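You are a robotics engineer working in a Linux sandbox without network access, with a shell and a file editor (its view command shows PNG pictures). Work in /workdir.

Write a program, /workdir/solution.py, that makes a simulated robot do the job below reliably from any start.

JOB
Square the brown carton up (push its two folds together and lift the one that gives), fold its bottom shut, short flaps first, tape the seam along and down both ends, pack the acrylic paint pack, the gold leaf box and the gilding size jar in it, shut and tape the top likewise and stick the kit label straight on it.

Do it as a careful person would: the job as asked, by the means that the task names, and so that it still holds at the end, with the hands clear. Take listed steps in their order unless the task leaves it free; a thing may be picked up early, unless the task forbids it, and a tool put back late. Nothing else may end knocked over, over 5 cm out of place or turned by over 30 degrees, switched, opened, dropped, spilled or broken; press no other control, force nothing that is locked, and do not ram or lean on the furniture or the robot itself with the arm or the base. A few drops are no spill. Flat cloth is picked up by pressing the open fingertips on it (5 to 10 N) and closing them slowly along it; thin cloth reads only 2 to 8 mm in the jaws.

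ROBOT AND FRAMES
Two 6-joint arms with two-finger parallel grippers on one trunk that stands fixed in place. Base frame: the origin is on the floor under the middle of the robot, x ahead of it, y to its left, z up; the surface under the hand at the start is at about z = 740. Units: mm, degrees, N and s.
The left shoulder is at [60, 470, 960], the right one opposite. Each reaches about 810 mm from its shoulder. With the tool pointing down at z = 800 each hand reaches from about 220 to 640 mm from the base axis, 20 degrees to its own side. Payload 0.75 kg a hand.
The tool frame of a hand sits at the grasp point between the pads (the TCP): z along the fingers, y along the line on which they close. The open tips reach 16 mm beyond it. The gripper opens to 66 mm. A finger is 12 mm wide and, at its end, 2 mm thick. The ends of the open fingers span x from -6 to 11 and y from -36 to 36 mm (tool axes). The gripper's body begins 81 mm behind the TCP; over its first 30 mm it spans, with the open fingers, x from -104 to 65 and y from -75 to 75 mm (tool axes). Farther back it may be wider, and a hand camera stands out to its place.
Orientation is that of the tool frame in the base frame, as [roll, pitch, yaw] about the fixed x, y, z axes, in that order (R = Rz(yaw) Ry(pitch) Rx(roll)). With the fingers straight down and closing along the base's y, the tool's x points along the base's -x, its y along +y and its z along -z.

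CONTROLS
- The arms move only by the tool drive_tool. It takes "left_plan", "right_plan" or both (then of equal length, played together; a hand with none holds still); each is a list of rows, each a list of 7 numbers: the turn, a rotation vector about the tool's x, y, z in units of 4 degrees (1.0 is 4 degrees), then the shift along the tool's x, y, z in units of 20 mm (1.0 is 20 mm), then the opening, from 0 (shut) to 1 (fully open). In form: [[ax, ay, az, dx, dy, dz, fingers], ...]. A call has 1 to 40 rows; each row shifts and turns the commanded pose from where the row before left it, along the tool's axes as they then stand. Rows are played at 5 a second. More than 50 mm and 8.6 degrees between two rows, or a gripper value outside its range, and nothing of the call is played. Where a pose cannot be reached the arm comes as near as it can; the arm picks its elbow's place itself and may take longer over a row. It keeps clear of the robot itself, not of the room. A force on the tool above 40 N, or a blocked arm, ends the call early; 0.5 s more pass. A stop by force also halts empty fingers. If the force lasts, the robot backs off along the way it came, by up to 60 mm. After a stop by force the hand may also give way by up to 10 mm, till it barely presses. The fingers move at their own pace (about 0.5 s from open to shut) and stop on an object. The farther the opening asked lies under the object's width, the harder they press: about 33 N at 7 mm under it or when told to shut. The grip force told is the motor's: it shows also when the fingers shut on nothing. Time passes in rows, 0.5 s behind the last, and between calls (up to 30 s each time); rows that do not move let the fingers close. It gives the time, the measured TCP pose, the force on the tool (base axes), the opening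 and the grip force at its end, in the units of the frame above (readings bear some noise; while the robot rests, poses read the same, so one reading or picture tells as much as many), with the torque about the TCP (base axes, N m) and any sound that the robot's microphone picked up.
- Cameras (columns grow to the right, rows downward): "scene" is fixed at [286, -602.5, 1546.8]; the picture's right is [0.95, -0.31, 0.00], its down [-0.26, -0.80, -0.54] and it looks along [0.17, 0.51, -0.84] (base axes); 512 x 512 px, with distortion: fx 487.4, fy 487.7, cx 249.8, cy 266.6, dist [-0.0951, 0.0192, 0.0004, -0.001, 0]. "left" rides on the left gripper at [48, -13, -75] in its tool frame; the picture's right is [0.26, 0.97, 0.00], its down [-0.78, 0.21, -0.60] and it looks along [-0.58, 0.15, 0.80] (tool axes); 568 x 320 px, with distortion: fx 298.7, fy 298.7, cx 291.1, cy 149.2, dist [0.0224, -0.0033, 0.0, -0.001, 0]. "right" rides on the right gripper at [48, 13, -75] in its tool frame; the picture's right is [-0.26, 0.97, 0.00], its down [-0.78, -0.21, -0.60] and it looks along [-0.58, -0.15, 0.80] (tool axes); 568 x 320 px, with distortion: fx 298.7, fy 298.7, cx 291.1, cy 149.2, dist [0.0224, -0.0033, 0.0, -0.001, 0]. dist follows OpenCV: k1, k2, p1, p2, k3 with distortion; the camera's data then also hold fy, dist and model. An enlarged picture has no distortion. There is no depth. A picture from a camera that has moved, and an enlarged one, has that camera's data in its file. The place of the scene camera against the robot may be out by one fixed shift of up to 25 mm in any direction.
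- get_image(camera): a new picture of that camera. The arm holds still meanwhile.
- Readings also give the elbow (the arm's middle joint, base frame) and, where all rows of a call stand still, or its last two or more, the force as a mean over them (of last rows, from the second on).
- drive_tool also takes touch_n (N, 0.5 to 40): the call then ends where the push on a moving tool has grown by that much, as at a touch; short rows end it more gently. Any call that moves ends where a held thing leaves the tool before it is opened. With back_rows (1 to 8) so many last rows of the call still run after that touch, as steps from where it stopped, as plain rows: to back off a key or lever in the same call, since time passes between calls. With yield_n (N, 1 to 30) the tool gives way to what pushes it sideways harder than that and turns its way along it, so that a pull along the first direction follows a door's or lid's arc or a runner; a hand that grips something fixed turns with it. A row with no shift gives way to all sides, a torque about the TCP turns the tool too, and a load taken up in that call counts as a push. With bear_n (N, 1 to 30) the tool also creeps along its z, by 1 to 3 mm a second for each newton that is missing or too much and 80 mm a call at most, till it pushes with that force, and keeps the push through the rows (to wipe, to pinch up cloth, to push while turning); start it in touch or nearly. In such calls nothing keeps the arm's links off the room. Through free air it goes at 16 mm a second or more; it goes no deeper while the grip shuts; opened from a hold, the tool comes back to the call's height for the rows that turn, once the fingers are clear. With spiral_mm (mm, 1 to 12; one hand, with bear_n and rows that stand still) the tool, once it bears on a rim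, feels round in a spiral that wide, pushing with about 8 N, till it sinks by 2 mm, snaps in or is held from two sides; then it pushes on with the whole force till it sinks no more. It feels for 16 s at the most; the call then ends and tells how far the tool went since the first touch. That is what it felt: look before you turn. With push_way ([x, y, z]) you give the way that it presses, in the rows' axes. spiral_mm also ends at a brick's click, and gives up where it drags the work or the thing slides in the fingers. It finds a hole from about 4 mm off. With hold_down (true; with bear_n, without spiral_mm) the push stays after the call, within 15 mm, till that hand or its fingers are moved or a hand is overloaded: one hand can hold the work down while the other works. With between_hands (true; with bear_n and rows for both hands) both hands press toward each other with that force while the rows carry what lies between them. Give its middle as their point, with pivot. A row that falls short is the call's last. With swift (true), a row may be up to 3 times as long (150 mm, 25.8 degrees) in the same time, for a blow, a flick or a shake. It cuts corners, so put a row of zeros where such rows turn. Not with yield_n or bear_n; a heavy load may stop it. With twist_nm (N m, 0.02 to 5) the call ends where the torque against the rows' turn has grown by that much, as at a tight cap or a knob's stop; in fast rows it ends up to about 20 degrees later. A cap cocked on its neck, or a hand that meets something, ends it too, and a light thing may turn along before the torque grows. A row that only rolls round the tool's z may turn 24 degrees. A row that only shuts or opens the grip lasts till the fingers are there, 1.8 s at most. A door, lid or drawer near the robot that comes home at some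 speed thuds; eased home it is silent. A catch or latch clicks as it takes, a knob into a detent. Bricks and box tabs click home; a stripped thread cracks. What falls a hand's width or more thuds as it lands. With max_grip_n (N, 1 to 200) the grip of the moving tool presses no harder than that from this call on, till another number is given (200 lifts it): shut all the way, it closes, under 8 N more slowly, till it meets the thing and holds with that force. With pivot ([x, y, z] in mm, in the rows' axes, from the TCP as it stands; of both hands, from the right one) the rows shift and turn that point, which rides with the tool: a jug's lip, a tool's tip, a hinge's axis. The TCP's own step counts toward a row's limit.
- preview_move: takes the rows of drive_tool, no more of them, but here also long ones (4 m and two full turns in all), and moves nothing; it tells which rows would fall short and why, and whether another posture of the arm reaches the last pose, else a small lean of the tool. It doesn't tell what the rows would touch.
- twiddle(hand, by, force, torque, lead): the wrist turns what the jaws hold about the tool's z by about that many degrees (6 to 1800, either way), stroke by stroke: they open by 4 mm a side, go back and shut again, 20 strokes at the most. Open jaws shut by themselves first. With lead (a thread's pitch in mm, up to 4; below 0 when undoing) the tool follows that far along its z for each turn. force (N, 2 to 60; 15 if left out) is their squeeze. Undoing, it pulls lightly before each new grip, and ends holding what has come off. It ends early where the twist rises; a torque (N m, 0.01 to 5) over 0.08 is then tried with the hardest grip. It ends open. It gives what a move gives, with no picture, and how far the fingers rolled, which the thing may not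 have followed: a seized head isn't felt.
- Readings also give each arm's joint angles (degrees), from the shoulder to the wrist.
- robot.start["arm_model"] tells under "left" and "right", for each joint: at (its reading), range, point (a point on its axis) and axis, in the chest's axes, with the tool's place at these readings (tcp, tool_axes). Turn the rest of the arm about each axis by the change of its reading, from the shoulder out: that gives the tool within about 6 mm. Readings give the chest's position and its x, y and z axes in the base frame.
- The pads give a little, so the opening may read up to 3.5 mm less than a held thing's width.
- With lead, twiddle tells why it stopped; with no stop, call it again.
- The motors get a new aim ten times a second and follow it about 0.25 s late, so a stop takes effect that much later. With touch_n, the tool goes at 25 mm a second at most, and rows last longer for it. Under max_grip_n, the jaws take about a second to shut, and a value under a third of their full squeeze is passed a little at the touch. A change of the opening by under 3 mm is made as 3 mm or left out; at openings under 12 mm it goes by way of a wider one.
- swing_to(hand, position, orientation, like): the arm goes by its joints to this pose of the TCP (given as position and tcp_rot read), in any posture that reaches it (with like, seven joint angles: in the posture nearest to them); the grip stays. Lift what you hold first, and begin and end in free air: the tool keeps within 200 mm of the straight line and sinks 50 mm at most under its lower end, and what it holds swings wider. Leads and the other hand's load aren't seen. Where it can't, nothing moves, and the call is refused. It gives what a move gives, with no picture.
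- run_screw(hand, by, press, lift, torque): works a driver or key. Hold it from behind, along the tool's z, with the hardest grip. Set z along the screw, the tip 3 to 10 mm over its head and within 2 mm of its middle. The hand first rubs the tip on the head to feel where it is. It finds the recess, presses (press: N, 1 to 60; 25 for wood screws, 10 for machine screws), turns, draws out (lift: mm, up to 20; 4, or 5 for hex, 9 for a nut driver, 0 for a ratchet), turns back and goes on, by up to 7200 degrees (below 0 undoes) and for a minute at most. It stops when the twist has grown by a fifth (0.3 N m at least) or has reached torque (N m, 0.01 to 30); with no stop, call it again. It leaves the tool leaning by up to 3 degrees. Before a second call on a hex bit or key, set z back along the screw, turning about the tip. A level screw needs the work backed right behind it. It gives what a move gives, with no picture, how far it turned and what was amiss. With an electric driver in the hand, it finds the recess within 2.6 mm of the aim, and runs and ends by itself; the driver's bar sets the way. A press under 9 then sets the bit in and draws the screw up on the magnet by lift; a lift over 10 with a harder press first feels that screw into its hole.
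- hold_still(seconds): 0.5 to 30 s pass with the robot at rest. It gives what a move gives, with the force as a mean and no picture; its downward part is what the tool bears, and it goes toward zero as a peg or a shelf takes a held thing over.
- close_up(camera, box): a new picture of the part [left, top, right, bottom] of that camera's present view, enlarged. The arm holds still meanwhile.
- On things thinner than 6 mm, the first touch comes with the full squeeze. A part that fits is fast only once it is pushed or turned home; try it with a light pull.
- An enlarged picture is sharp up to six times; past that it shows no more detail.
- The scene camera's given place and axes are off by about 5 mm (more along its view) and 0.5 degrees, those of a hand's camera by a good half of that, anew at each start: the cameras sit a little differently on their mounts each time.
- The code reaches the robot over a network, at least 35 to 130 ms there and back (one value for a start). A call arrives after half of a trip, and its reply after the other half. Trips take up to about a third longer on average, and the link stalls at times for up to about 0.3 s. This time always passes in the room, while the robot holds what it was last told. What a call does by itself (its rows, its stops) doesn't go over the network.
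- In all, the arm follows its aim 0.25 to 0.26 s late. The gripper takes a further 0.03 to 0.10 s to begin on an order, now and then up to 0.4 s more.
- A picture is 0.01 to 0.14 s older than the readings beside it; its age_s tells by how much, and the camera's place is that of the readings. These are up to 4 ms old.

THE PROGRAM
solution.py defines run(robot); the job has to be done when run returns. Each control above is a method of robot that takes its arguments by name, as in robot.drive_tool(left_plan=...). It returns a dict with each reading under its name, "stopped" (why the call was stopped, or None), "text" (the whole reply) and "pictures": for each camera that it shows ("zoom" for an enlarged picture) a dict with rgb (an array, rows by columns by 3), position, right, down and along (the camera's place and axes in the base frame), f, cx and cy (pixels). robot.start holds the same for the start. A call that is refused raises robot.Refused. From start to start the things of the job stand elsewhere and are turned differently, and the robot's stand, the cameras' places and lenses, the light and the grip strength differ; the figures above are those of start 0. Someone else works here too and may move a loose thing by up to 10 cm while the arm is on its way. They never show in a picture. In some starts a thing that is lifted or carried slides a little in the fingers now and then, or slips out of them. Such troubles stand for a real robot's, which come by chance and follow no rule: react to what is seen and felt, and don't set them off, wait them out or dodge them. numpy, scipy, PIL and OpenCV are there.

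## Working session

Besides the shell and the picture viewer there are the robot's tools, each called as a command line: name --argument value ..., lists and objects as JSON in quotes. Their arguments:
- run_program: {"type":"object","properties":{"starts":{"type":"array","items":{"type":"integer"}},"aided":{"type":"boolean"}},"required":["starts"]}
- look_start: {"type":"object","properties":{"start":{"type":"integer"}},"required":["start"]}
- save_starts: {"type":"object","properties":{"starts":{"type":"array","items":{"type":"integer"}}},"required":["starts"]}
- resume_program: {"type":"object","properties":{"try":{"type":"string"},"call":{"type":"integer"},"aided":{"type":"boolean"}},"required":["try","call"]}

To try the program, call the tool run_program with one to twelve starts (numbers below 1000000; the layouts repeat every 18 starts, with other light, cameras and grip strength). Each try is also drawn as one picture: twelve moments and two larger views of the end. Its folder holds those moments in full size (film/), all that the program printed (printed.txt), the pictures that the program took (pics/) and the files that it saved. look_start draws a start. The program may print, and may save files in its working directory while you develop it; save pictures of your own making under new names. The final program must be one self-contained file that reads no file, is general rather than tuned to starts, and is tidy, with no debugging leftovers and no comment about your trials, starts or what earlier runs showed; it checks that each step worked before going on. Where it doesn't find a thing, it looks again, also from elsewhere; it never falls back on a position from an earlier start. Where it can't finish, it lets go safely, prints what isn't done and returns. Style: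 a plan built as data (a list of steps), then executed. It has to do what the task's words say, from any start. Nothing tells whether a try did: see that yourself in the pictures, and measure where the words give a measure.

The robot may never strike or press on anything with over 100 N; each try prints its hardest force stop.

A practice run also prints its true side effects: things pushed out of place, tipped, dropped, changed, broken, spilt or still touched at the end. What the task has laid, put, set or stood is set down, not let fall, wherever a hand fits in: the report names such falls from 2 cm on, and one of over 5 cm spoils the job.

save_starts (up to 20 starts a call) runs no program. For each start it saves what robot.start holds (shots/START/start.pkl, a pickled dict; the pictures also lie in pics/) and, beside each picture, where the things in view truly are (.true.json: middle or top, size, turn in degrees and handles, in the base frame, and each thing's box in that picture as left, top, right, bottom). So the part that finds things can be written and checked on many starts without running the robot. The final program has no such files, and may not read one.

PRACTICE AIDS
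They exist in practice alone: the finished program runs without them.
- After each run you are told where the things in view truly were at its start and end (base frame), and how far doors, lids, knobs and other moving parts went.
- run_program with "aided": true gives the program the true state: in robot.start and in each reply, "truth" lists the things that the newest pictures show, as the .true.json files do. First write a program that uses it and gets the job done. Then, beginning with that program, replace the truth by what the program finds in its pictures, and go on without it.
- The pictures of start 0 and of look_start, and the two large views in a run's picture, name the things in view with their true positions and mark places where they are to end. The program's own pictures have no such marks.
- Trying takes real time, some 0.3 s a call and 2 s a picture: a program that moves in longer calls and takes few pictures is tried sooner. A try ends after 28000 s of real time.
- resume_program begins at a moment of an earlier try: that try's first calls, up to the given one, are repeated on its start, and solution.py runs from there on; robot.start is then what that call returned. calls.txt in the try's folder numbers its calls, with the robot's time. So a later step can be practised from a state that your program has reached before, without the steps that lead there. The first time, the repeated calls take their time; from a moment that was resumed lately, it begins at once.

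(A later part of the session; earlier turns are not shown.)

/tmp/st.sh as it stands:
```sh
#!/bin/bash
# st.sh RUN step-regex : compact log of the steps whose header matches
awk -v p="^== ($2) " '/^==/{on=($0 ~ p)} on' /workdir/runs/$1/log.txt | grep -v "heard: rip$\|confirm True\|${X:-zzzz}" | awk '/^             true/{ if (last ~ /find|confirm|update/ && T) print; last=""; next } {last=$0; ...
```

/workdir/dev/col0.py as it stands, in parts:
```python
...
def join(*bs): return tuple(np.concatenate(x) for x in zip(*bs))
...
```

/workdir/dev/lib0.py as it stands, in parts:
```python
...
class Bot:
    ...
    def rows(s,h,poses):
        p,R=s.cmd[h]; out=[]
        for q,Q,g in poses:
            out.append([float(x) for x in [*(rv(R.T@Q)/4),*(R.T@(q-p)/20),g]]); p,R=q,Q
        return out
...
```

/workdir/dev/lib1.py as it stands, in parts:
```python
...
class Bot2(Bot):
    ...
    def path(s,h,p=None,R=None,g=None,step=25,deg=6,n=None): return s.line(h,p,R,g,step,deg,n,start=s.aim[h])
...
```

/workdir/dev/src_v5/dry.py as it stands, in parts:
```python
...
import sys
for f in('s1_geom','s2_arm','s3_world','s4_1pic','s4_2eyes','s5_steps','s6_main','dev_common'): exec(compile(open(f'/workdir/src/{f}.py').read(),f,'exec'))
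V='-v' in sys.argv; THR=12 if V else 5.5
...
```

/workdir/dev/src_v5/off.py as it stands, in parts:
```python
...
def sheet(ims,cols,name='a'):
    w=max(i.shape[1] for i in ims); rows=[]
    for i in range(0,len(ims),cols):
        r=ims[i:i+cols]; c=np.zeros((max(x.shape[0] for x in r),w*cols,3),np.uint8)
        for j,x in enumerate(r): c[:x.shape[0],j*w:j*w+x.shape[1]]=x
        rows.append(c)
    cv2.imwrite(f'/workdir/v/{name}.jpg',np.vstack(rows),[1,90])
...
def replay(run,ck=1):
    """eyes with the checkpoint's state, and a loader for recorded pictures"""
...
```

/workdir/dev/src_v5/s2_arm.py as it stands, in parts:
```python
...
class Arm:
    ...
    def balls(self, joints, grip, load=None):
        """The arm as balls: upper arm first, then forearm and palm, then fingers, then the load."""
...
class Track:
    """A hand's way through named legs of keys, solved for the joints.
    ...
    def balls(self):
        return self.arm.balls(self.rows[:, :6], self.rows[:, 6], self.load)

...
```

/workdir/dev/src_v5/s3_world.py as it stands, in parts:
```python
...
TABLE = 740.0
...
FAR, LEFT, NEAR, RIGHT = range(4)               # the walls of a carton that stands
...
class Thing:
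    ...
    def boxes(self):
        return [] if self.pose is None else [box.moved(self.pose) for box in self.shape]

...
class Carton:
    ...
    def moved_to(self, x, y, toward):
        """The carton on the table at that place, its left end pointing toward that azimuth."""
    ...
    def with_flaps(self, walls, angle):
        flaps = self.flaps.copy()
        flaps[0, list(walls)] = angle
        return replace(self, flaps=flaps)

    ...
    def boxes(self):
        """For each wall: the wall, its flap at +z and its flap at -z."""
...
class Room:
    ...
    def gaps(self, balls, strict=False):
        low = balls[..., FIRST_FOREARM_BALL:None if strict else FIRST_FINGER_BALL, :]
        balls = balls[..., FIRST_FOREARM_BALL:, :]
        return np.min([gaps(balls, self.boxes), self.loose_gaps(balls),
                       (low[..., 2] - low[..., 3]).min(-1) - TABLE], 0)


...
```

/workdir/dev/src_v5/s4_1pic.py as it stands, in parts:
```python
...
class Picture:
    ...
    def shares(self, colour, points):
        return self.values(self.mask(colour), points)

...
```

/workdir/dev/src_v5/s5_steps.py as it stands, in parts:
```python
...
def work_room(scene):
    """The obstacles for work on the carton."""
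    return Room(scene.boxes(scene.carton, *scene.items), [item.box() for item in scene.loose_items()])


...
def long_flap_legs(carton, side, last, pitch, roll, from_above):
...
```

```bash
cd /workdir/src; cat dry.py; cat > /tmp/a.py <<'E'
import sys; sys.path.insert(0,'/workdir/src')
exec(open('/workdir/src/off.py').read())
exec(open('/workdir/src/s5_steps.py').read())
E_,pics,S=replay('096_start93',18)
class J: pass
job=J(); job.scene=E_.scene; job.rig=E_.rig; job.left,job.right=job.rig.arms; job.retries=0
np.set_printoptions(precision=1,suppress=True,linewidth=200)
c0=job.scene.carton; room=work_room(job.scene)
for (x,y,az) in ((372,-158,126),(370,-145,126),(370,-130,126),(385,-145,123),(385,-130,120),(370,-160,120)):
  c=c0.moved_to(x,y,az); print(x,y,az)
  sweep_=[c.with_flaps([FAR],a).boxes()[3*FAR+1] for a in range(-10,70,10)]
  for fa in (False,True):
    out=[]
    for st in list(itertools.product((10,20,28,36,45,60),(180,0))):
        t=Track(job.left,long_flap_legs(c,1,76,*st,fa),room)
        if t.rows is None: out.append(f'{st}:-'); continue
        r=t.rows[t.spans['fold'][-1].stop-1]
        g=gaps(job.left.balls(r[:6],0.03),sweep_)
        out.append(f'{st}:{t.spare:.0f}/{g:.0f}')
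    print('  ',fa,' '.join(out))
E
python /tmp/a.py
```

```text
"""planning dry run: python dry.py layouts [-v]"""
import sys
for f in('s1_geom','s2_arm','s3_world','s4_1pic','s4_2eyes','s5_steps','s6_main','dev_common'): exec(compile(open(f'/workdir/src/{f}.py').read(),f,'exec'))
V='-v' in sys.argv; THR=12 if V else 5.5
class Fake:
    class Refused(Exception): pass
    def __init__(s,n): s.start=pickle.load(open(f'/workdir/shots/{n}/start.pkl','rb'))
ROWS=[0]; NEAR_ARMS=[99,'']; STEP=['']
def drive(self,rows,**o):
    n=len(next(iter(rows.values()))); ROWS[0]+=n+3
    B=[a.balls(rows[a][:,:6],rows[a][:,6]) if a in rows else a.body()[None] for a in self.arms]
    g=ball_gaps(*B).min()
    if g<NEAR_ARMS[0]: NEAR_ARMS[:]=g,STEP[0]+'/'+LEG[0]
    if g<8: LOG.append(f'ARMS {STEP[0][:12]}/{LEG[0]} {g:.0f}')
    for a,r in rows.items():
        if np.abs(r[0,:6]-a.row[:6]).max()>36: print('   !! jump',STEP[0],a.name,a.row[:6],r[0,:6])
        a.row=r[-1].copy(); a.read=a.row[:6].copy(); a.width=max(a.row[6]*JAWS,0)
        if a.row[6]==0: a.width=3
tape_shows=item_shows=lambda *a:True; label_skew=lambda j:0
LEG=['']; _pl=Rig.play
def _play(s,*l,**o): LEG[0]=l[0].name+l[0].arm.name[0]; _pl(s,*l,**o); LEG[0]+='+'
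Rig.play=_play
_req=require
def require(c,m):
    if 'slipped off' not in m and 'have missed the' not in m: _req(c,m)
Eyes.in_hand=lambda s,t,a,g:Sighting(t.at(a.pose@invert(g)),Fit(0,99,99,0))
def _sw(s,arm,j): arm.row=np.r_[j,arm.row[6],0,0,0]; arm.read=j.copy(); LOG.append('X'+arm.name[0]) if V else 0
Rig.swing=_sw
Grasp.holds=True; Rig.drive=drive; Rig.wait=lambda s,t:None
for k in('find','confirm','update'): setattr(Eyes,k,lambda s,*a,**k:True)
_T=Track.__init__
def _init(s,arm,legs,room,*a,**k): s.room=room; _T(s,arm,legs,room,*a,**k)
Track.__init__=_init
def why(t):
    if t.rows is None: return t.arm.name[0]+':reach'
    Q=t.rows[:,:6]; js=joint_spare(Q)
    leg=lambda i:next(n for n,sp in t.spans.items() if i<sp[-1].stop)
    if js<=t.spare+.01:
        m=np.minimum(Q-JOINT_LOW-3,JOINT_HIGH-Q-3); m[:,2]=Q[:,2]-22; m[:,4]=np.minimum(m[:,4],np.abs(Q[:,4])-5); m[1:]=np.minimum(m[1:],35-np.abs(np.diff(Q,axis=0))); i,j=np.unravel_index(m.argmin(),m.shape)
        return f'{t.arm.name[0]}:q{j+1}={Q[i,j]:.0f}@{leg(i)}'
    B=t.balls(); i=t.room.gaps(B).argmin(); b=B[i,FIRST_FOREARM_BALL:]; D=np.array([x.distance(b[:,:3])-b[:,3] for x in t.room.boxes]); k,j=np.unravel_index(D.argmin(),D.shape)
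    if D.min()-3>t.spare+.01: return f'{t.arm.name[0]}:table@{leg(i)}'
    return f'{t.arm.name[0]}:box{origin(t.room.boxes[k].pose).round().astype(int)}ball{j}@{leg(i)}'
_f=feasible; LOG=[]
def feasible(o,what):
    if o is not None and (V or o.spare<THR):
        m=f'{STEP[0][:11]}/{what[:6]}: {o.spare:.0f}'+''.join(' '+why(t) for t in getattr(o,'tracks',[o]) if t.spare<THR)+(f' lim {o.limit:.0f}' if getattr(o,'limit',99)<THR else '')
        if m not in LOG and not (m.startswith('pack') and o.spare>2.5 and not V): LOG.append(m)
    return _f(o,what)
_sa=set_aside
def set_aside(job,items,moves): LOG.append('ASIDE@'+STEP[0][:9]); _sa(job,items,moves)
def make(n):
    job=Job(Fake(n)); Eyes.survey=lambda s:fill_scene(s.scene,n); return job
def dry(n,upto=99):
    job=make(n); t0=time.time(); ROWS[0]=0; NEAR_ARMS[:]=99,''; LOG.clear(); places=[]
    for st in PLAN[:upto]:
        STEP[0]=st.name; t=time.time()
        try: st.do(job); require(st.check(job),'check')
        except Trouble as e: print(n,'FAIL',st.name,e,LOG); return job
        c=job.scene.carton
        if 'ready' in st.name: places.append((*origin(c.base if c.shear<45 else c.pose)[:2].round().astype(int).tolist(),round(heading(c.pose))))
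        if V: print(f'{st.name:30s} {time.time()-t:.1f}s',show(c),LOG); LOG.clear()
    print(n,f'ok {time.time()-t0:.0f}s sim {ROWS[0]/5:.0f}s arms {NEAR_ARMS[0]:.0f} ({NEAR_ARMS[1]})',places,LOG); return job
if __name__=='__main__' and len(sys.argv)>1:
    for n in (range(18) if sys.argv[1]=='all' else map(int,sys.argv[1].split(','))): dry(n)
372 -158 126
   False (10, 180):-2/18 (10, 0):-9/18 (20, 180):-21/12 (20, 0):3/12 (28, 180):-36/8 (28, 0):11/8 (36, 180):-54/2 (36, 0):-12/2 (45, 180):-76/-7 (45, 0):7/-5 (60, 180):-57/-18 (60, 0):12/-11
   True (10, 180):-2/18 (10, 0):-9/18 (20, 180):-21/12 (20, 0):3/12 (28, 180):-36/8 (28, 0):11/8 (36, 180):-54/2 (36, 0):-12/2 (45, 180):-76/-7 (45, 0):7/-5 (60, 180):-57/-18 (60, 0):12/-11
370 -145 126
   False (10, 180):-2/18 (10, 0):-9/18 (20, 180):-21/12 (20, 0):2/12 (28, 180):-37/8 (28, 0):12/8 (36, 180):-53/2 (36, 0):-1/2 (45, 180):-78/-7 (45, 0):6/-5 (60, 180):-59/-18 (60, 0):12/-11
   True (10, 180):-2/18 (10, 0):-9/18 (20, 180):-21/12 (20, 0):2/12 (28, 180):-37/8 (28, 0):12/8 (36, 180):-53/2 (36, 0):-1/2 (45, 180):-78/-7 (45, 0):6/-5 (60, 180):-59/-18 (60, 0):12/-11
370 -130 126
   False (10, 180):-3/18 (10, 0):-9/18 (20, 180):-22/12 (20, 0):2/12 (28, 180):-38/8 (28, 0):12/8 (36, 180):-54/2 (36, 0):0/2 (45, 180):-79/-7 (45, 0):5/-5 (60, 180):-61/-18 (60, 0):12/-11
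   True (10, 180):-3/18 (10, 0):-9/18 (20, 180):-22/12 (20, 0):2/12 (28, 180):-38/8 (28, 0):12/8 (36, 180):-54/2 (36, 0):0/2 (45, 180):-79/-7 (45, 0):5/-5 (60, 180):-61/-18 (60, 0):12/-11
385 -145 123
   False (10, 180):-11/18 (10, 0):-4/18 (20, 180):-30/12 (20, 0):12/12 (28, 180):-46/8 (28, 0):10/8 (36, 180):-65/2 (36, 0):-24/2 (45, 180):-73/-7 (45, 0):9/-5 (60, 180):-54/-18 (60, 0):12/-11
   True (10, 180):-11/18 (10, 0):-4/18 (20, 180):-30/12 (20, 0):12/12 (28, 180):-46/8 (28, 0):10/8 (36, 180):-65/2 (36, 0):-24/2 (45, 180):-73/-7 (45, 0):9/-5 (60, 180):-54/-18 (60, 0):12/-11
385 -130 120
   False (10, 180):-19/18 (10, 0):1/18 (20, 180):-38/12 (20, 0):12/12 (28, 180):-53/8 (28, 0):11/8 (36, 180):-71/2 (36, 0):-16/2 (45, 180):-71/-7 (45, 0):8/-5 (60, 180):-54/-18 (60, 0):12/-11
   True (10, 180):-19/18 (10, 0):1/18 (20, 180):-38/12 (20, 0):12/12 (28, 180):-53/8 (28, 0):11/8 (36, 180):-71/2 (36, 0):-16/2 (45, 180):-71/-7 (45, 0):8/-5 (60, 180):-54/-18 (60, 0):12/-11
370 -160 120
   False (10, 180):-14/18 (10, 0):-3/18 (20, 180):-33/12 (20, 0):12/12 (28, 180):-49/8 (28, 0):9/8 (36, 180):-4/2 (36, 0):-4/2 (45, 180):-70/-7 (45, 0):10/-5 (60, 180):-52/-18 (60, 0):12/-11
   True (10, 180):-14/18 (10, 0):-3/18 (20, 180):-33/12 (20, 0):12/12 (28, 180):-49/8 (28, 0):9/8 (36, 180):-4/2 (36, 0):-4/2 (45, 180):-70/-7 (45, 0):10/-5 (60, 180):-52/-18 (60, 0):12/-11
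```

```bash
cd /workdir; for s in 90 91 92 93 94 95; do echo "--- $s"; grep -n '!!' runs/096_start$s/log.txt | cut -c1-170; tail -1 runs/096_start$s/log.txt | cut -c1-100; done; grep item_shows runs/096*/log.txt; W=170 /tmp/st.sh 096_start91 '4|5|6' | head -70
```

```text
--- 90
23:!! Setback at 'lay the flat carton ready': a move was stopped: stopped in row 6 (left hand): the held thing left the tool; the commanded pose is now the measured one
182:!! Setback at 'pack the gold leaf box': cannot find the gold leaf box
202:!! Setback at 'pack the gold leaf box': cannot find the gold leaf box
222:!! Setback at 'pack the gold leaf box': cannot find the gold leaf box
end 1062 {'left': 33.8, 'right': 33.9} real 2684
--- 91
37:!! Setback at 'square the carton up': a move was stopped: stopped in row 6 (left hand): the held thing left the tool; the commanded pose is now the measured one
74:!! Setback at 'stand it bottom up': it has not worked
106:!! Setback at 'fold the long bottom flaps': no room or reach to fold the long flaps
137:!! Setback at 'fold the long bottom flaps': no room or reach to fold the long flaps
197:!! Setback at 'tape the bottom': a move was stopped: stopped in row 6 (right hand): the held thing left the tool; the commanded pose is now the measured one
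237:!! Setback at 'stand it top up': no room or reach to turn the carton
enough
--- 92
end 809 {'left': 33.6, 'right': 33.9} real 1980
--- 93
235:!! Setback at 'tape the top': no room or reach to tape the seam
242:!! Setback at 'draw it over for taping': no room or reach to shut and tape the carton
249:!! Setback at 'draw it over for taping': no room or reach to shut and tape the carton
256:!! Setback at 'draw it over for taping': no room or reach to shut and tape the carton
263:!! Setback at 'draw it over for taping': no room or reach to shut and tape the carton
267:!! Not done: draw it over for taping
268:!! Not done: fold the short top flaps
269:!! Not done: fold the long top flaps
270:!! Not done: tape the top
271:!! Not done: have the tape gun back in its place
272:!! Not done: make room for the label
273:!! Not done: stick the label on
274:!! Not done: take the hands clear
end 740 {'left': 31.3, 'right': 31.4} real 1824
--- 94
44:!! Setback at 'push its folds together and lift the one that gives': the fold does not give
228:!! Setback at 'tape the top': no room or reach to tape the seam
235:!! Setback at 'draw it over for taping': no room or reach to shut and tape the carton
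242:!! Setback at 'draw it over for taping': no room or reach to shut and tape the carton
249:!! Setback at 'draw it over for taping': no room or reach to shut and tape the carton
256:!! Setback at 'draw it over for taping': no room or reach to shut and tape the carton
enough
--- 95
103:!! Setback at 'tape the bottom': it has not worked
163:!! Setback at 'spread the short flaps': it has not worked
244:!! Setback at 'tape the top': no room or reach to tape the seam
251:!! Setback at 'draw it over for taping': no room or reach to shut and tape the carton
258:!! Setback at 'draw it over for taping': no room or reach to shut and tape the carton
265:!! Setback at 'draw it over for taping': no room or reach to shut and tape the carton
enough
runs/096_start90/log.txt:     543 item_shows True (2 calls)
runs/096_start90/log.txt:     601 item_shows True (2 calls)
runs/096_start90/log.txt:     668 item_shows True (2 calls)
runs/096_start90/log.txt:     732 item_shows True (2 calls)
runs/096_start90/log.txt:     809 item_shows True (4 calls)
runs/096_start90/log.txt:     836 item_shows True (2 calls)
runs/096_start92/log.txt:     525 item_shows True (2 calls)
runs/096_start92/log.txt:     555 item_shows True (3 calls)
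runs/096_start92/log.txt:     586 item_shows True (2 calls)
runs/096_start93/log.txt:     544 item_shows True (2 calls)
runs/096_start93/log.txt:     578 item_shows True (2 calls)
runs/096_start93/log.txt:     607 item_shows True (2 calls)
runs/096_start94/log.txt:     525 item_shows True (2 calls)
runs/096_start94/log.txt:     558 item_shows True (4 calls)
runs/096_start94/log.txt:     584 item_shows True (2 calls)
runs/096_start95/log.txt:     585 item_shows True (2 calls)
runs/096_start95/log.txt:     631 item_shows True (2 calls)
runs/096_start95/log.txt:     659 item_shows True (2 calls)
== 4 stand it bottom up (call 206, t 425)
 220 take l [390 -51 842] e[-2.1 -2.9 -0.5] r0.3 F[-4 11 4] w46.8 | r [385 -266 840] e[-0.6 4 -1.9] r0.5 F[2 -5 1] w48.2
 221 move l [353 -57 895] e[-1.1 -0.7 0.4] r0.6 F[-7 14 6] w47.0 | r [483 -231 898] e[-1.5 4.9 3.1] r0.4 F[6 -6 4] w48.0
 223 find None [480/491 d0.6 n2 p3] up [396.4 -157.9 866.5] az 127.2 tilt 0 sh 88 fl [-0 1 2 0] [-1 -0 2 -1]
!! Setback at 'stand it bottom up': it has not worked
 true up [401.3 -161.5 866.3] az 126.7 tilt 0 sh 89 fl [0 0 0 -0] [0 0 1 0]
 235 away r [408 -173 1167] e[0.8 -0.5 1.8] r0.5 F[6 3 0] w65.0
 236 away l [335 -69 1092] e[-1.4 0.2 -1.5] r0.2 F[0 0 -6] w65.0
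 236 find None [513/519 d0.6 n1 p3] up [396.2 -158.1 866.5] az 127.2 tilt 0 sh 88 fl [-1 1 1 0] [-1 -0 3 -1]
== 4 stand it bottom up (call 239, t 482)
 256 take l [329 -69 893] e[-0.1 0.9 -1.1] r0.3 F[-6 10 5] w47.0 | r [459 -241 896] e[-4.3 5.5 1.2] r0.6 F[11 -3 -4] w47.0
 257 move l [335 -68 893] e[0.5 2.1 -1.2] r0.6 F[-6 10 4] w47.0 | r [461 -243 897] e[-4.4 6.4 3] r1.0 F[1 -4 3] w47.0
 259 find None [395/416 d0.6 n2 p3] up [397.3 -155.4 866.5] az 126.6 tilt 0 sh 89 fl [-1 2 -1 -1] [-1 -0 3 -1]
== 5 fold the short bottom flaps (call 269, t 535)
 285 fold l [346 -109 896] e[2.5 -0.5 5.7] r1.3 F[8 -17 3] w0.0 | r [424 -215 891] e[-2.2 4.8 0] r0.5 F[0 4 6] w0.0
 287 find None [315/375 d0.8 n18 p3] up [398 -155.3 866.5] az 125.8 tilt 0 sh 89 fl [-1 76 1 76] [-1 1 3 -1]
== 6 fold the long bottom flaps (call 295, t 604)
 309 press r [420 -143 911] e[1.4 -2 2.6] r0.5 F[2 1 4] w65.5
 312 fold l [329 -101 934] e[-0.1 0.4 2.3] r1.1 F[1 -2 3] w2.5
 313 update None [106/112 d1.9 n1 p3] up [397.4 -151.6 866.5] az 126.4 tilt 0 sh 89 fl [-2 88 76 88] [-0 1 1 -1]
!! Setback at 'fold the long bottom flaps': no room or reach to fold the long flaps
 true up [402.5 -156 867.9] az 125.9 tilt 1 sh 90 fl [0 89 73 89] [-1 0 1 -0]
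 318 away r [418 -142 1066] e[-0.3 -1.7 -1.1] r0.4 F[-8 -8 -6] w66.0
 319 away l [338 -43 953] e[1.1 0.2 1.6] r0.8 F[7 -6 0] w14.8
 319 find None [134/137 d1.2 n5 p3] up [390.6 -108.5 866.5] az 102.4 tilt 0 sh 90 fl [0 88 48 88] [-0 1 1 -0]
== 4 stand it bottom up (call 322, t 647)
 326 confirm False [12/52 d13.9 n1 p3] up [390.6 -108.5 866.5] az 102.4 tilt 0 sh 90 fl [0 88 48 88] [-0 1 1 -0]
 329 find None [205/277 d1.0 n45 p3] up [379.9 -91.6 866.5] az 90.5 tilt 0 sh 90 fl [2 88 36 88] [-2 1 1 2]
 355 take l [374 16 895] e[-4.6 -3.5 0.4] r0.6 F[-2 8 3] w48.8 | r [381 -199 898] e[-0.2 3.5 3.6] r0.8 F[-2 -7 0] w48.0
 356 move l [333 -71 897] e[-2.2 -1.1 2.7] r0.6 F[-6 11 6] w49.0 | r [462 -244 900] e[-2.8 5.7 5.6] r0.8 F[-6 -5 4] w48.0
 359 find None [316/415 d0.6 n50 p3] up [399.1 -157.2 866.5] az 125.9 tilt 0 sh 90 fl [-0 88 39 88] [-0 1 3 0]
 369 find None [326/421 d0.6 n14 p3] up [400.1 -155.8 866.5] az 125.8 tilt 0 sh 90 fl [2 88 39 88] [-0 0 1 -0]
 372 find None [334/432 d0.6 n14 p3] up [400 -155.7 866.5] az 125.7 tilt 0 sh 90 fl [2 88 39 88] [-0 -0 1 -0]
== 6 fold the long bottom flaps (call 375, t 760)
 389 fold l [331 -103 935] e[0.6 -1.2 3.7] r0.9 F[1 -3 4] w2.5
 389 update None [158/175 d1.0 n1 p3] up [397.9 -159 866.5] az 125.7 tilt 0 sh 89 fl [-4 88 76 88] [1 1 2 -0]
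!! Setback at 'fold the long bottom flaps': no room or reach to fold the long flaps
 true up [403.6 -162 868.8] az 125.6 tilt 2 sh 89 fl [0 89 73 88] [1 0 1 -0]
 394 away r [509 -179 1003] e[-0.6 1 -1.5] r0.3 F[10 3 1] w44.8
 395 away l [340 -46 954] e[0.1 -2.3 2.2] r0.6 F[6 -7 -4] w14.5
 395 find None [133/143 d1.2 n5 p3] up [388.9 -115.5 866.5] az 100.9 tilt 0 sh 89 fl [-1 88 49 88] [0 1 2 0]
== 4 stand it bottom up (call 398, t 825)
 403 confirm False [17/45 d13.5 n1 p3] up [388.9 -115.5 866.5] az 100.9 tilt 0 sh 89 fl [-1 88 49 88] [0 1 2 0]
 406 find None [220/296 d1.0 n45 p3] up [381.7 -94 866.5] az 90.2 tilt 0 sh 90 fl [2 88 38 88] [-2 1 2 2]
 432 take l [377 13 895] e[-4.6 -3.9 0.1] r0.5 F[-3 6 3] w46.5 | r [381 -202 895] e[-1.4 3.1 0.6] r0.5 F[-2 -5 5] w47.8
 433 move l [333 -71 898] e[-1.5 -0.7 3.3] r0.6 F[-6 12 6] w46.5 | r [463 -244 897] e[-2.7 5.8 2.8] r0.6 F[-6 -4 3] w48.0
 438 find None [324/417 d0.7 n15 p3] up [400.7 -156.8 866.5] az 126.0 tilt 0 sh 89 fl [-0 88 40 88] [-1 1 3 0]
 448 find None [325/423 d0.7 n14 p3] up [401.4 -155.5 866.5] az 126.1 tilt 0 sh 89 fl [1 88 39 88] [-1 1 2 -0]
 451 find None [329/422 d0.7 n14 p3] up [401.5 -155.6 866.5] az 126.1 tilt 0 sh 89 fl [2 88 39 88] [-0 0 2 -0]
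== 6 fold the long bottom flaps (call 454, t 938)
 468 fold l [331 -102 933] e[-1.1 0.1 1.8] r1.0 F[-2 2 3] w2.5
 468 update None [147/160 d1.0 n1 p3] up [398.7 -157.1 866.5] az 125.7 tilt 0 sh 89 fl [-2 88 76 88] [0 1 2 -1]
 476 fold r [471 -209 942] e[0.7 0.2 2.4] r0.6 F[3 1 5] w2.5
 477 update None [61/66 d1.8 n1 p3] up [398.5 -156.9 866.5] az 123.2 tilt 0 sh 89 fl [66 88 45 88] [0 1 2 -1]
 488 catch l [355 -112 951] e[-3.1 -3 6.8] r0.9 F[0 -4 8] w62.5
 490 press l [351 -108 926] e[-9.2 0.2 -0.1] r1.4 F[-2 3 10] w52.0
 490 find None [212/254 d0.8 n30 p2] up [396.6 -154.4 866.5] az 123.1 tilt 0 sh 90 fl [90 90 90 90] [0 1 2 -1]
== 4 stand it bottom up (call 557, t 1164)
 571 take l [337 -58 894] e[0.7 0.1 -0.3] r0.2 F[-7 12 4] w46.8 | r [448 -243 893] e[-3.4 4.7 -1.6] r0.8 F[11 -2 -5] w48.0
 572 move l [330 -43 894] e[-0.1 0.8 -0.2] r0.3 F[-6 11 4] w46.8 | r [466 -212 894] e[-3.4 4.7 -0.7] r1.3 F[-8 -6 3] w48.0
 573 find None [290/301 d0.6 n12 p3] up [397.1 -126.9 866.5] az 130.2 tilt 0 sh 89 fl [90 90 90 90] [1 1 1 -1]
 583 find None [287/298 d0.6 n1 p3] up [396.9 -127.3 866.5] az 130.1 tilt 0 sh 89 fl [90 90 90 90] [1 1 2 -1]
 586 find None [284/297 d0.6 n1 p3] up [396.8 -127.5 866.5] az 130.0 tilt 0 sh 89 fl [90 90 90 90] [1 1 2 -1]
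 589 find None [283/294 d0.6 n1 p3] up [396.6 -127.6 866.5] az 130.0 tilt 0 sh 89 fl [90 90 90 90] [1 0 2 -1]
 592 tape_shows True (2 calls)
 594 tape_shows True (2 calls)
```

```bash
cd /workdir; grep -h edges runs/096*/log.txt | cut -c1-60; W=170 /tmp/st.sh 096_start91 '7|8|9|10' | head -70;  W=170 /tmp/st.sh 096_start91 '3' | head -30
```

```text
    edges 225.0 445.0 gauge [-0.6 -1.2  0. ] 0.1 offs [ 0.4 
    edges 320.0 450.0 gauge [-4.1  3.4  0. ] 0.3 offs [-1.1 
    edges 225.0 495.0 gauge [ 3.8 -1.2  0. ] -0.1 offs [ 0.5
    edges 225.0 495.0 gauge [2.9 4.3 0. ] 0.2 offs [ 0.2  0.
    edges 280.0 450.0 gauge [6.1 4.1 0. ] 0.4 offs [ 0.1  0.
    edges 270.0 550.0 gauge [0.3 3.1 0. ] 0.6 offs [ 0.4  0.
== 7 tape the bottom (call 496, t 1034)
 509 lift r [526 -532 856] e[-2.4 2.5 -3.4] r0.6 F[0 1 -10] w21.8
 514 seat r [384 -315 1066] e[0.1 -0.8 -0] r0.4 F[-7 -5 -8] w21.8
 515 round r [507 -304 1052] e[-1.5 2.3 1.3] r0.3 F[-9 -3 -8] w21.8
 518 update None [92/119 d1.6 n15 p2] up [399.2 -152 866.5] az 123.7 tilt 0 sh 89 fl [90 90 90 90] [0 1 1 -1]
 520 in_hand [119/165 p3] [1.8 0 0.8 -1 0.3 -1] nominal [-141 4 -37] seen [-141 7 -39] true slant -85 roller [-141 3 -38]
 heard: rip, rip, rip, rip
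 heard: snap, rip
 525 start r [424 -164 1109] e[1.6 -3 2.8] r0.4 F[-3 -6 -3] w21.8
 526 away l [359 -108 973] e[-1.3 0.3 -3.1] r0.4 F[1 1 -5] w64.0
 533 press l [415 -69 925] e[1.3 0.6 -1.4] r0.8 F[6 -4 16] w0.0
 533 update None [115/137 d1.0 n11 p2] up [394.5 -151.2 866.5] az 120.9 tilt 0 sh 90 fl [90 90 90 90] [0 1 0 -1]
 535 in_hand [83/118 p3] [3.7 -0.2 2.3 -0.3 2.6 0.1] nominal [-5 -8 17] seen [-5 2 13] true slant -92 roller [0 -4 13]
 heard: rip, rip, rip, rip
 heard: snap
 541 finish r [324 7 1064] e[-1.1 -2.2 2] r0.6 F[-1 16 1] w22.2
 STOP stopped in row 6 (right hand): the held thing left the tool; the commanded pose is now the measured one
!! Setback at 'tape the bottom': a move was stopped: stopped in row 6 (right hand): the held thing left the tool; the commanded pose is now the measured one
 gun true slant 191 roller [-486 -203 -225]
 true up [397.6 -157 866.2] az 121.2 tilt 0 sh 89 fl [90 90 90 90] [1 0 1 0]
 546 away r [537 -492 964] e[3.8 0.1 9.9] r1.6 F[8 -1 -2] w12.0
 547 away l [436 -27 1005] e[2.3 -0.8 32.9] r4.4 F[14 -11 1] w12.8
 547 find None [96/114 d1.0 n6 p3] tape gun [632 -425] 12 err [0.2 0.2] 0.4
 550 find None [269/288 d0.6 n2 p3] up [393.9 -152.8 866.5] az 121.3 tilt 0 sh 89 fl [90 90 90 90] [1 1 1 -1]
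== 8 have the tape gun back in its place (call 596, t 1224)
 610 lift r [605 -450 851] e[0.2 -0.8 -6.1] r0.4 F[0 1 -11] w21.8
 617 down r [527 -536 763] e[0.2 -0.5 4] r0.1 F[-7 3 3] w21.8
== 9 lay it on its side (call 619, t 1262)
 634 take l [308 -57 895] e[0.7 0.6 0.5] r0.3 F[-5 11 3] w47.8 | r [446 -224 894] e[-3.3 4.4 -0.9] r0.4 F[13 -2 -5] w46.5
 635 move l [428 8 841] e[-4.9 -2.9 -1] r0.6 F[-7 10 5] w47.8 | r [428 -207 844] e[-5.2 4.2 1.5] r0.6 F[-6 -5 7] w46.8
 637 find None [156/166 d1.0 n3 p3] ly [405.4 -98.2 818.5] x [0.3 100 0] z [100 -0.3 0] sh 90 fl [90 1]
== 10 stand it top up (call 647, t 1341)
!! Setback at 'stand it top up': no room or reach to turn the carton
 true ly [409 -102.1 818.6] x [-0.8 -100 0.2] z [100 -0.8 -0] sh 89 fl [90 1]
enough
== 3 square the carton up (call 117, t 289)
 STOP stopped in row 6 (left hand): the held thing left the tool; the commanded pose is now the measured one
 128 lift l [479 87 839] e[0 0 0] r0.0 F[3 -3 1] w29.8
!! Setback at 'square the carton up': a move was stopped: stopped in row 6 (left hand): the held thing left the tool; the commanded pose is now the measured one
 true ly [418 -231.1 775] x [-2.8 -100 -0] z [-100 2.8 -0.2] sh 24 fl [0 0]
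 130 away r [415 -345 1187] e[-2.8 -2.1 8.9] r1.7 F[-7 2 -6] w65.8
 131 away l [484 93 919] e[1.2 -1 10.4] r1.4 F[0 1 -5] w12.0
 131 find None [66/67 d1.0 n1 p2] gold leaf box [474.8 85.4] -28 err [-1.1 -4.5] -0.0
 133 find None [239/246 d0.6 n1 p3] ly [414.8 -228.4 774.7] x [-1.7 -100 -0] z [-100 1.7 0] sh 25 fl [1 1]
 136 find None [238/246 d0.6 n1 p3] ly [414.4 -228.4 774.7] x [-1.6 -100 -0] z [-100 1.6 0] sh 25 fl [2 0]
 139 find None [238/245 d0.7 n1 p3] ly [414.2 -228.4 774.8] x [-1.6 -100 -0] z [-100 1.6 0] sh 25 fl [2 1]
== 3 square the carton up (call 142, t 312)
 155 lift l [475 87 838] e[-0.7 -0.4 -0.2] r0.5 F[1 0 -6] w50.2
 162 down l [386 412 760] e[1.4 0.5 1.4] r0.4 F[1 -1 4] w49.5
 164 find None [34/37 d1.0 n8 p2] gold leaf box [385.4 414.5] 1 err [0.4 -0.9] 0.9
 187 down l [418 -47 741] e[0.8 1.3 -1] r0.1 F[-6 7 5] w0.0 | r [413 -385 801] e[1.8 -1.8 0.1] r0.6 F[0 -1 3] w50.8
 188 touch l [419 -50 740] e[1.9 4.1 -1] r0.3 F[-7 11 6] w0.0 | r [412 -385 799] e[-0.2 -1.6 -1.3] r0.3 F[-1 -1 2] w29.8
 189 lift l [414 -55 741] e[-2.6 -0.8 -0.1] r0.9 F[4 -4 -3] w0.0 | r [414 -257 886] e[0.4 0.3 0] r0.2 F[-5 -5 2] w39.8
 190 hold r [414 -255 885] e[0.1 2 -0.8] r0.2 F[-5 -3 10] w40.0
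 192 bend r [416 -164 845] e[0.6 -1.1 0.4] r0.2 F[-7 -5 3] w62.2
 194 find None [177/187 d1.0 n2 p3] ly [417.2 -160.3 818.4] x [-2.9 -100 0] z [-100 2.9 0] sh 86 fl [1 1]
```

```bash
cd /workdir; cat runs/096_start91/printed.txt | tail -12 | cut -c1-300; cat > /tmp/a.py <<'E'
import sys; sys.path.insert(0,'/workdir/src')
exec(open('/workdir/src/off.py').read())
ims=[]
for s in range(90,96):
    E,pics,S=replay(f'096_start{s}',1)
    P=pics(0,S['n'])
    xs, ys = np.arange(150, 900, 5.0), np.arange(-900, 650, 5.0)
    grid = np.stack(np.meshgrid(xs, ys, [TABLE], indexing="ij"), -1)[:, :, 0]
    sh=np.array([p.shares("table", grid) for p in P])
    shows=(sh>.6).any(0); no=(sh<.3).any(0)
    im=np.zeros(shows.shape+(3,),np.uint8); im[no]=(0,0,160); im[shows]=(255,160,0); im[shows&no]=(200,200,200)
    im[int((E.scene.near_edge-150)/5),::4]=(0,255,0); im[::4,int((E.scene.left_edge+900)/5)]=(0,255,0)
    ims.append(cv2.resize(im[::-1,::-1],None,fx=2,fy=2,interpolation=0))
sheet(ims,2)
E
python /tmp/a.py
```

```text
Setback at 'square the carton up': a move was stopped: stopped in row 6 (left hand): the held thing left the tool; the commanded pose is now the measured one
Setback at 'stand it bottom up': it has not worked
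Setback at 'fold the long bottom flaps': no room or reach to fold the long flaps
Setback at 'fold the long bottom flaps': no room or reach to fold the long flaps
Setback at 'tape the bottom': a move was stopped: stopped in row 6 (right hand): the held thing left the tool; the commanded pose is now the measured one
Setback at 'stand it top up': no room or reach to turn the carton
```

View /workdir/v/a.jpg

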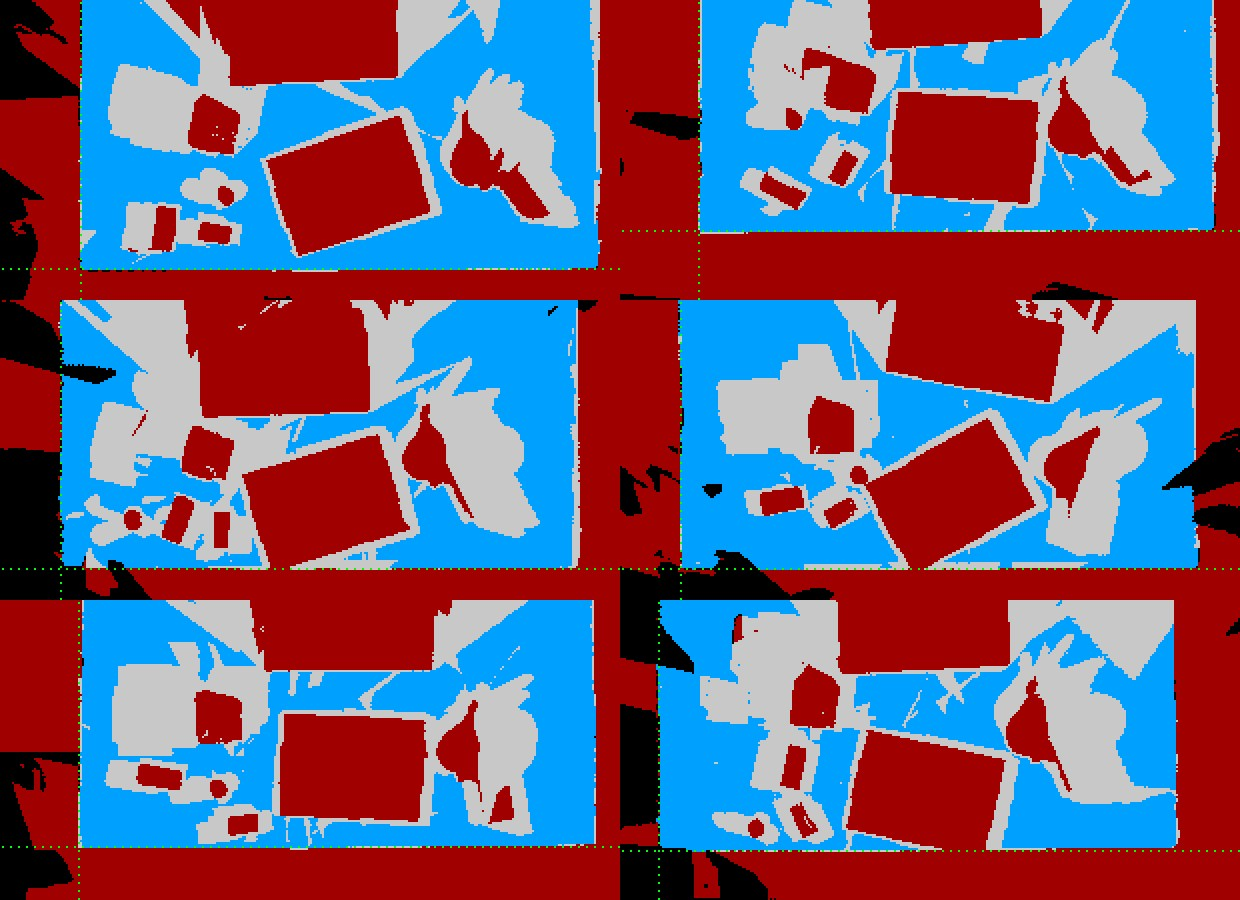

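```bash
cd /workdir; for f in runs/*/log.txt; do e=$(grep -m1 "  edges" $f | awk '{print $2,$3}'); s=$(echo $f | sed 's/.*start\([0-9]*\).*/\1/'); [ -n "$e" ] && echo "$((s%18)) $s $e"; done | sort -n | uniq | tr '\n' ';'; echo; sed -n 150,225p runs/096_start90/log.txt | grep -v "^             true" | cut -c1-170 | head -48
```

```text
0 36 225.0 445.0;0 54 225.0 445.0;0 72 225.0 445.0;0 90 225.0 445.0;1 55 315.0 450.0;1 73 320.0 455.0;1 91 320.0 450.0;2 56 230.0 495.0;2 74 225.0 510.0;2 92 225.0 495.0;3 57 225.0 505.0;3 93 225.0 495.0;4 40 280.0 455.0;4 58 280.0 450.0;4 76 280.0 450.0;4 94 280.0 450.0;5 41 270.0 545.0;5 77 270.0 550.0;5 95 270.0 550.0;6 60 275.0 500.0;6 78 275.0 500.0;13 13 215.0 445.0;
== 11 spread the long flaps (call 461, t 972, real 1176)
     464 confirm True [122/140 d0.9 n1 p3] up [336.4 -18.8 792.2] az 90.8 tilt 0 sh 93 fl [2. 2. 0. 2.] [90. 90. 85. 90.]
     471 confirm True [65/70 d1.1 n1 p3] up [336.8 -18.3 792.2] az 91.1 tilt 0 sh 94 fl [2. 2. 0. 2.] [90. 90. 85. 90.]
   475 spread   l [220 -26 872] e[ 7.2 -1.   3.4] r0.3 F[6 0 8] w0.0 | r [451  -3 869] e[-9.2  6.9  0.4] r0.6 F[-14  -8   4] w0.0
     477 find None [111/122 d0.8 n1 p3] up [337.4 -17.5 792.2] az 92.6 tilt 0 sh 92 fl [-37.   2. -36.   3.] [90. 90. 85. 90.]
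== 12 spread the short flaps (call 480, t 1014, real 1210)
     482 confirm False [135/152 d0.8 n1 p3] up [339.5 -15.8 792.2] az 92.4 tilt 0 sh 93 fl [-37.   0. -36.  -0.] [90. 90. 85. 90.]
     485 find None [110/124 d1.0 n17 p3] up [339.5 -17.2 792.2] az 92.3 tilt 0 sh 94 fl [-36.  -1. -36.   1.] [90. 90. 85. 90.]
     490 confirm True [112/125 d1.0 n1 p3] up [339.5 -17.4 792.2] az 92.2 tilt 0 sh 94 fl [-36.  -2. -36.   1.] [90. 90. 85. 90.]
     498 confirm True [86/113 d1.0 n1 p3] up [339.8 -16.9 792.2] az 91.9 tilt 0 sh 93 fl [-36.  -2. -36.   0.] [90. 90. 85. 90.]
   502 spread   l [330 137 867] e[0.1 0.8 2.1] r0.6 F[ 4 -8  3] w0.0 | r [ 348 -169  866] e[-0.6  1.7  1.2] r0.4 F[0 4 7] w0.0
     504 find None [331/405 d0.7 n38 p3] up [338.7 -17.6 792.2] az 92.1 tilt 0 sh 94 fl [-37. -34. -36. -37.] [90. 90. 85. 90.]
== 13 pack the acrylic paint pack (call 512, t 1067, real 1279)
     514 confirm True [14/20 d2.8 n1 p2] acrylic paint pack [514.  407.6] -0 err [4.1 0.7] -0.3
     521 confirm True [12/17 d2.4 n1 p2] acrylic paint pack [514.  407.6] -0 err [4.1 0.7] -0.3
   526 lift     l [533 408 834] e[-0.   0.7  0.1] r0.3 F[-1 -1 -6] w51.2
   534 down     l [318  17 771] e[ 0.4 -3.1  5.3] r0.8 F[-3  4  1] w51.2
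     536 find None [299/376 d0.6 n42 p3] up [336.4 -17.4 792.2] az 92.3 tilt 0 sh 92 fl [-37. -33. -34. -36.] [90. 90. 85. 90.]
     543 item_shows True (2 calls)
== 14 pack the gold leaf box (call 545, t 1143, real 1349)
     547 confirm False [11/34 d15.0 n1 p2] gold leaf box [291. 407.] 1 err [4.1 1.3] 0.6
     549 find raised [14/15 d4.8 n40 p15] gold leaf box [291. 407.] 1 err [4.1 1.3] 0.6
!! Setback at 'pack the gold leaf box': cannot find the gold leaf box
       true up [338.5 -15.2 792.4] az 92.1 tilt 0 sh 92 fl [-37. -35. -35. -36.] [90. 90.  0. 90.]
   583 away     r [ 424 -367 1005] e[-1.8 -0.   1.5] r0.2 F[-1  0 -4] w65.6
   584 away     l [ 502  204 1001] e[-1.3  1.7 -2.1] r0.3 F[ 1  0 -4] w64.0
     584 find None [90/99 d1.3 n17 p2] up [339.1 -16.2 792.2] az 91.9 tilt 0 sh 94 fl [-37. -33. -34. -38.] [90. 90. 85. 90.]
     586 find None [88/100 d1.2 n17 p2] up [338.8 -16.  792.2] az 92.2 tilt 0 sh 94 fl [-37. -33. -34. -39.] [90. 90. 85. 90.]
     588 find None [372/464 d0.5 n38 p3] up [338.5 -16.5 792.2] az 92.3 tilt 0 sh 93 fl [-36. -35. -36. -38.] [90. 90. 85. 90.]
     595 find None [377/466 d0.5 n17 p3] up [339.1 -16.2 792.2] az 92.4 tilt 0 sh 93 fl [-37. -35. -36. -38.] [90. 90. 85. 90.]
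     598 find None [371/464 d0.5 n21 p3] up [339.2 -15.8 792.2] az 92.4 tilt 0 sh 93 fl [-37. -35. -36. -38.] [90. 90. 85. 90.]
     601 item_shows True (2 calls)
     603 find None [273/356 d0.8 n21 p3] up [338.4 -16.5 792.2] az 92.5 tilt 0 sh 93 fl [-37. -34. -36. -36.] [90. 90. 85. 90.]
== 14 pack the gold leaf box (call 606, t 1273, real 1522)
     608 confirm False [11/35 d15.0 n1 p2] gold leaf box [291. 407.] 1 err [4.1 1.3] 0.6
     610 find raised [27/41 d2.0 n39 p15] gold leaf box [291. 407.] 1 err [4.1 1.3] 0.6
!! Setback at 'pack the gold leaf box': cannot find the gold leaf box
       true up [338.5 -15.2 792.4] az 92.1 tilt 0 sh 92 fl [-37. -35. -35. -36.] [90. 90.  0. 90.]
   644 away     r [ 424 -363 1005] e[-2.   3.2  1.3] r0.3 F[-1  0 -5] w65.6
   645 away     l [ 505  202 1001] e[ 1.2 -0.3 -2.5] r0.3 F[ 0 -1 -6] w64.0
     645 find None [91/101 d1.3 n1 p2] up [338.9 -16.  792.2] az 92.0 tilt 0 sh 94 fl [-38. -34. -36. -39.] [90. 90. 85. 90.]
     647 find None [368/465 d0.5 n38 p3] up [338.4 -16.8 792.2] az 92.3 tilt 0 sh 93 fl [-37. -35. -36. -37.] [90. 90. 85. 90.]
     654 find None [373/469 d0.5 n21 p3] up [338.7 -16.7 792.2] az 92.3 tilt 0 sh 93 fl [-37. -35. -36. -38.] [90. 90. 85. 90.]
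     657 find None [366/470 d0.6 n21 p3] up [338.9 -16.2 792.2] az 92.2 tilt 0 sh 93 fl [-37. -35. -36. -38.] [90. 90. 85. 90.]
     660 find None [368/464 d0.5 n42 p3] up [338.4 -16.8 792.2] az 92.4 tilt 0 sh 93 fl [-36. -35. -36. -37.] [90. 90. 85. 90.]
     668 item_shows True (2 calls)
     670 find None [353/449 d0.6 n42 p3] up [338.2 -16.8 792.2] az 92.7 tilt 0 sh 92 fl [-37. -35. -35. -37.] [90. 90. 85. 90.]
== 14 pack the gold leaf box (call 678, t 1438, real 1727)
```

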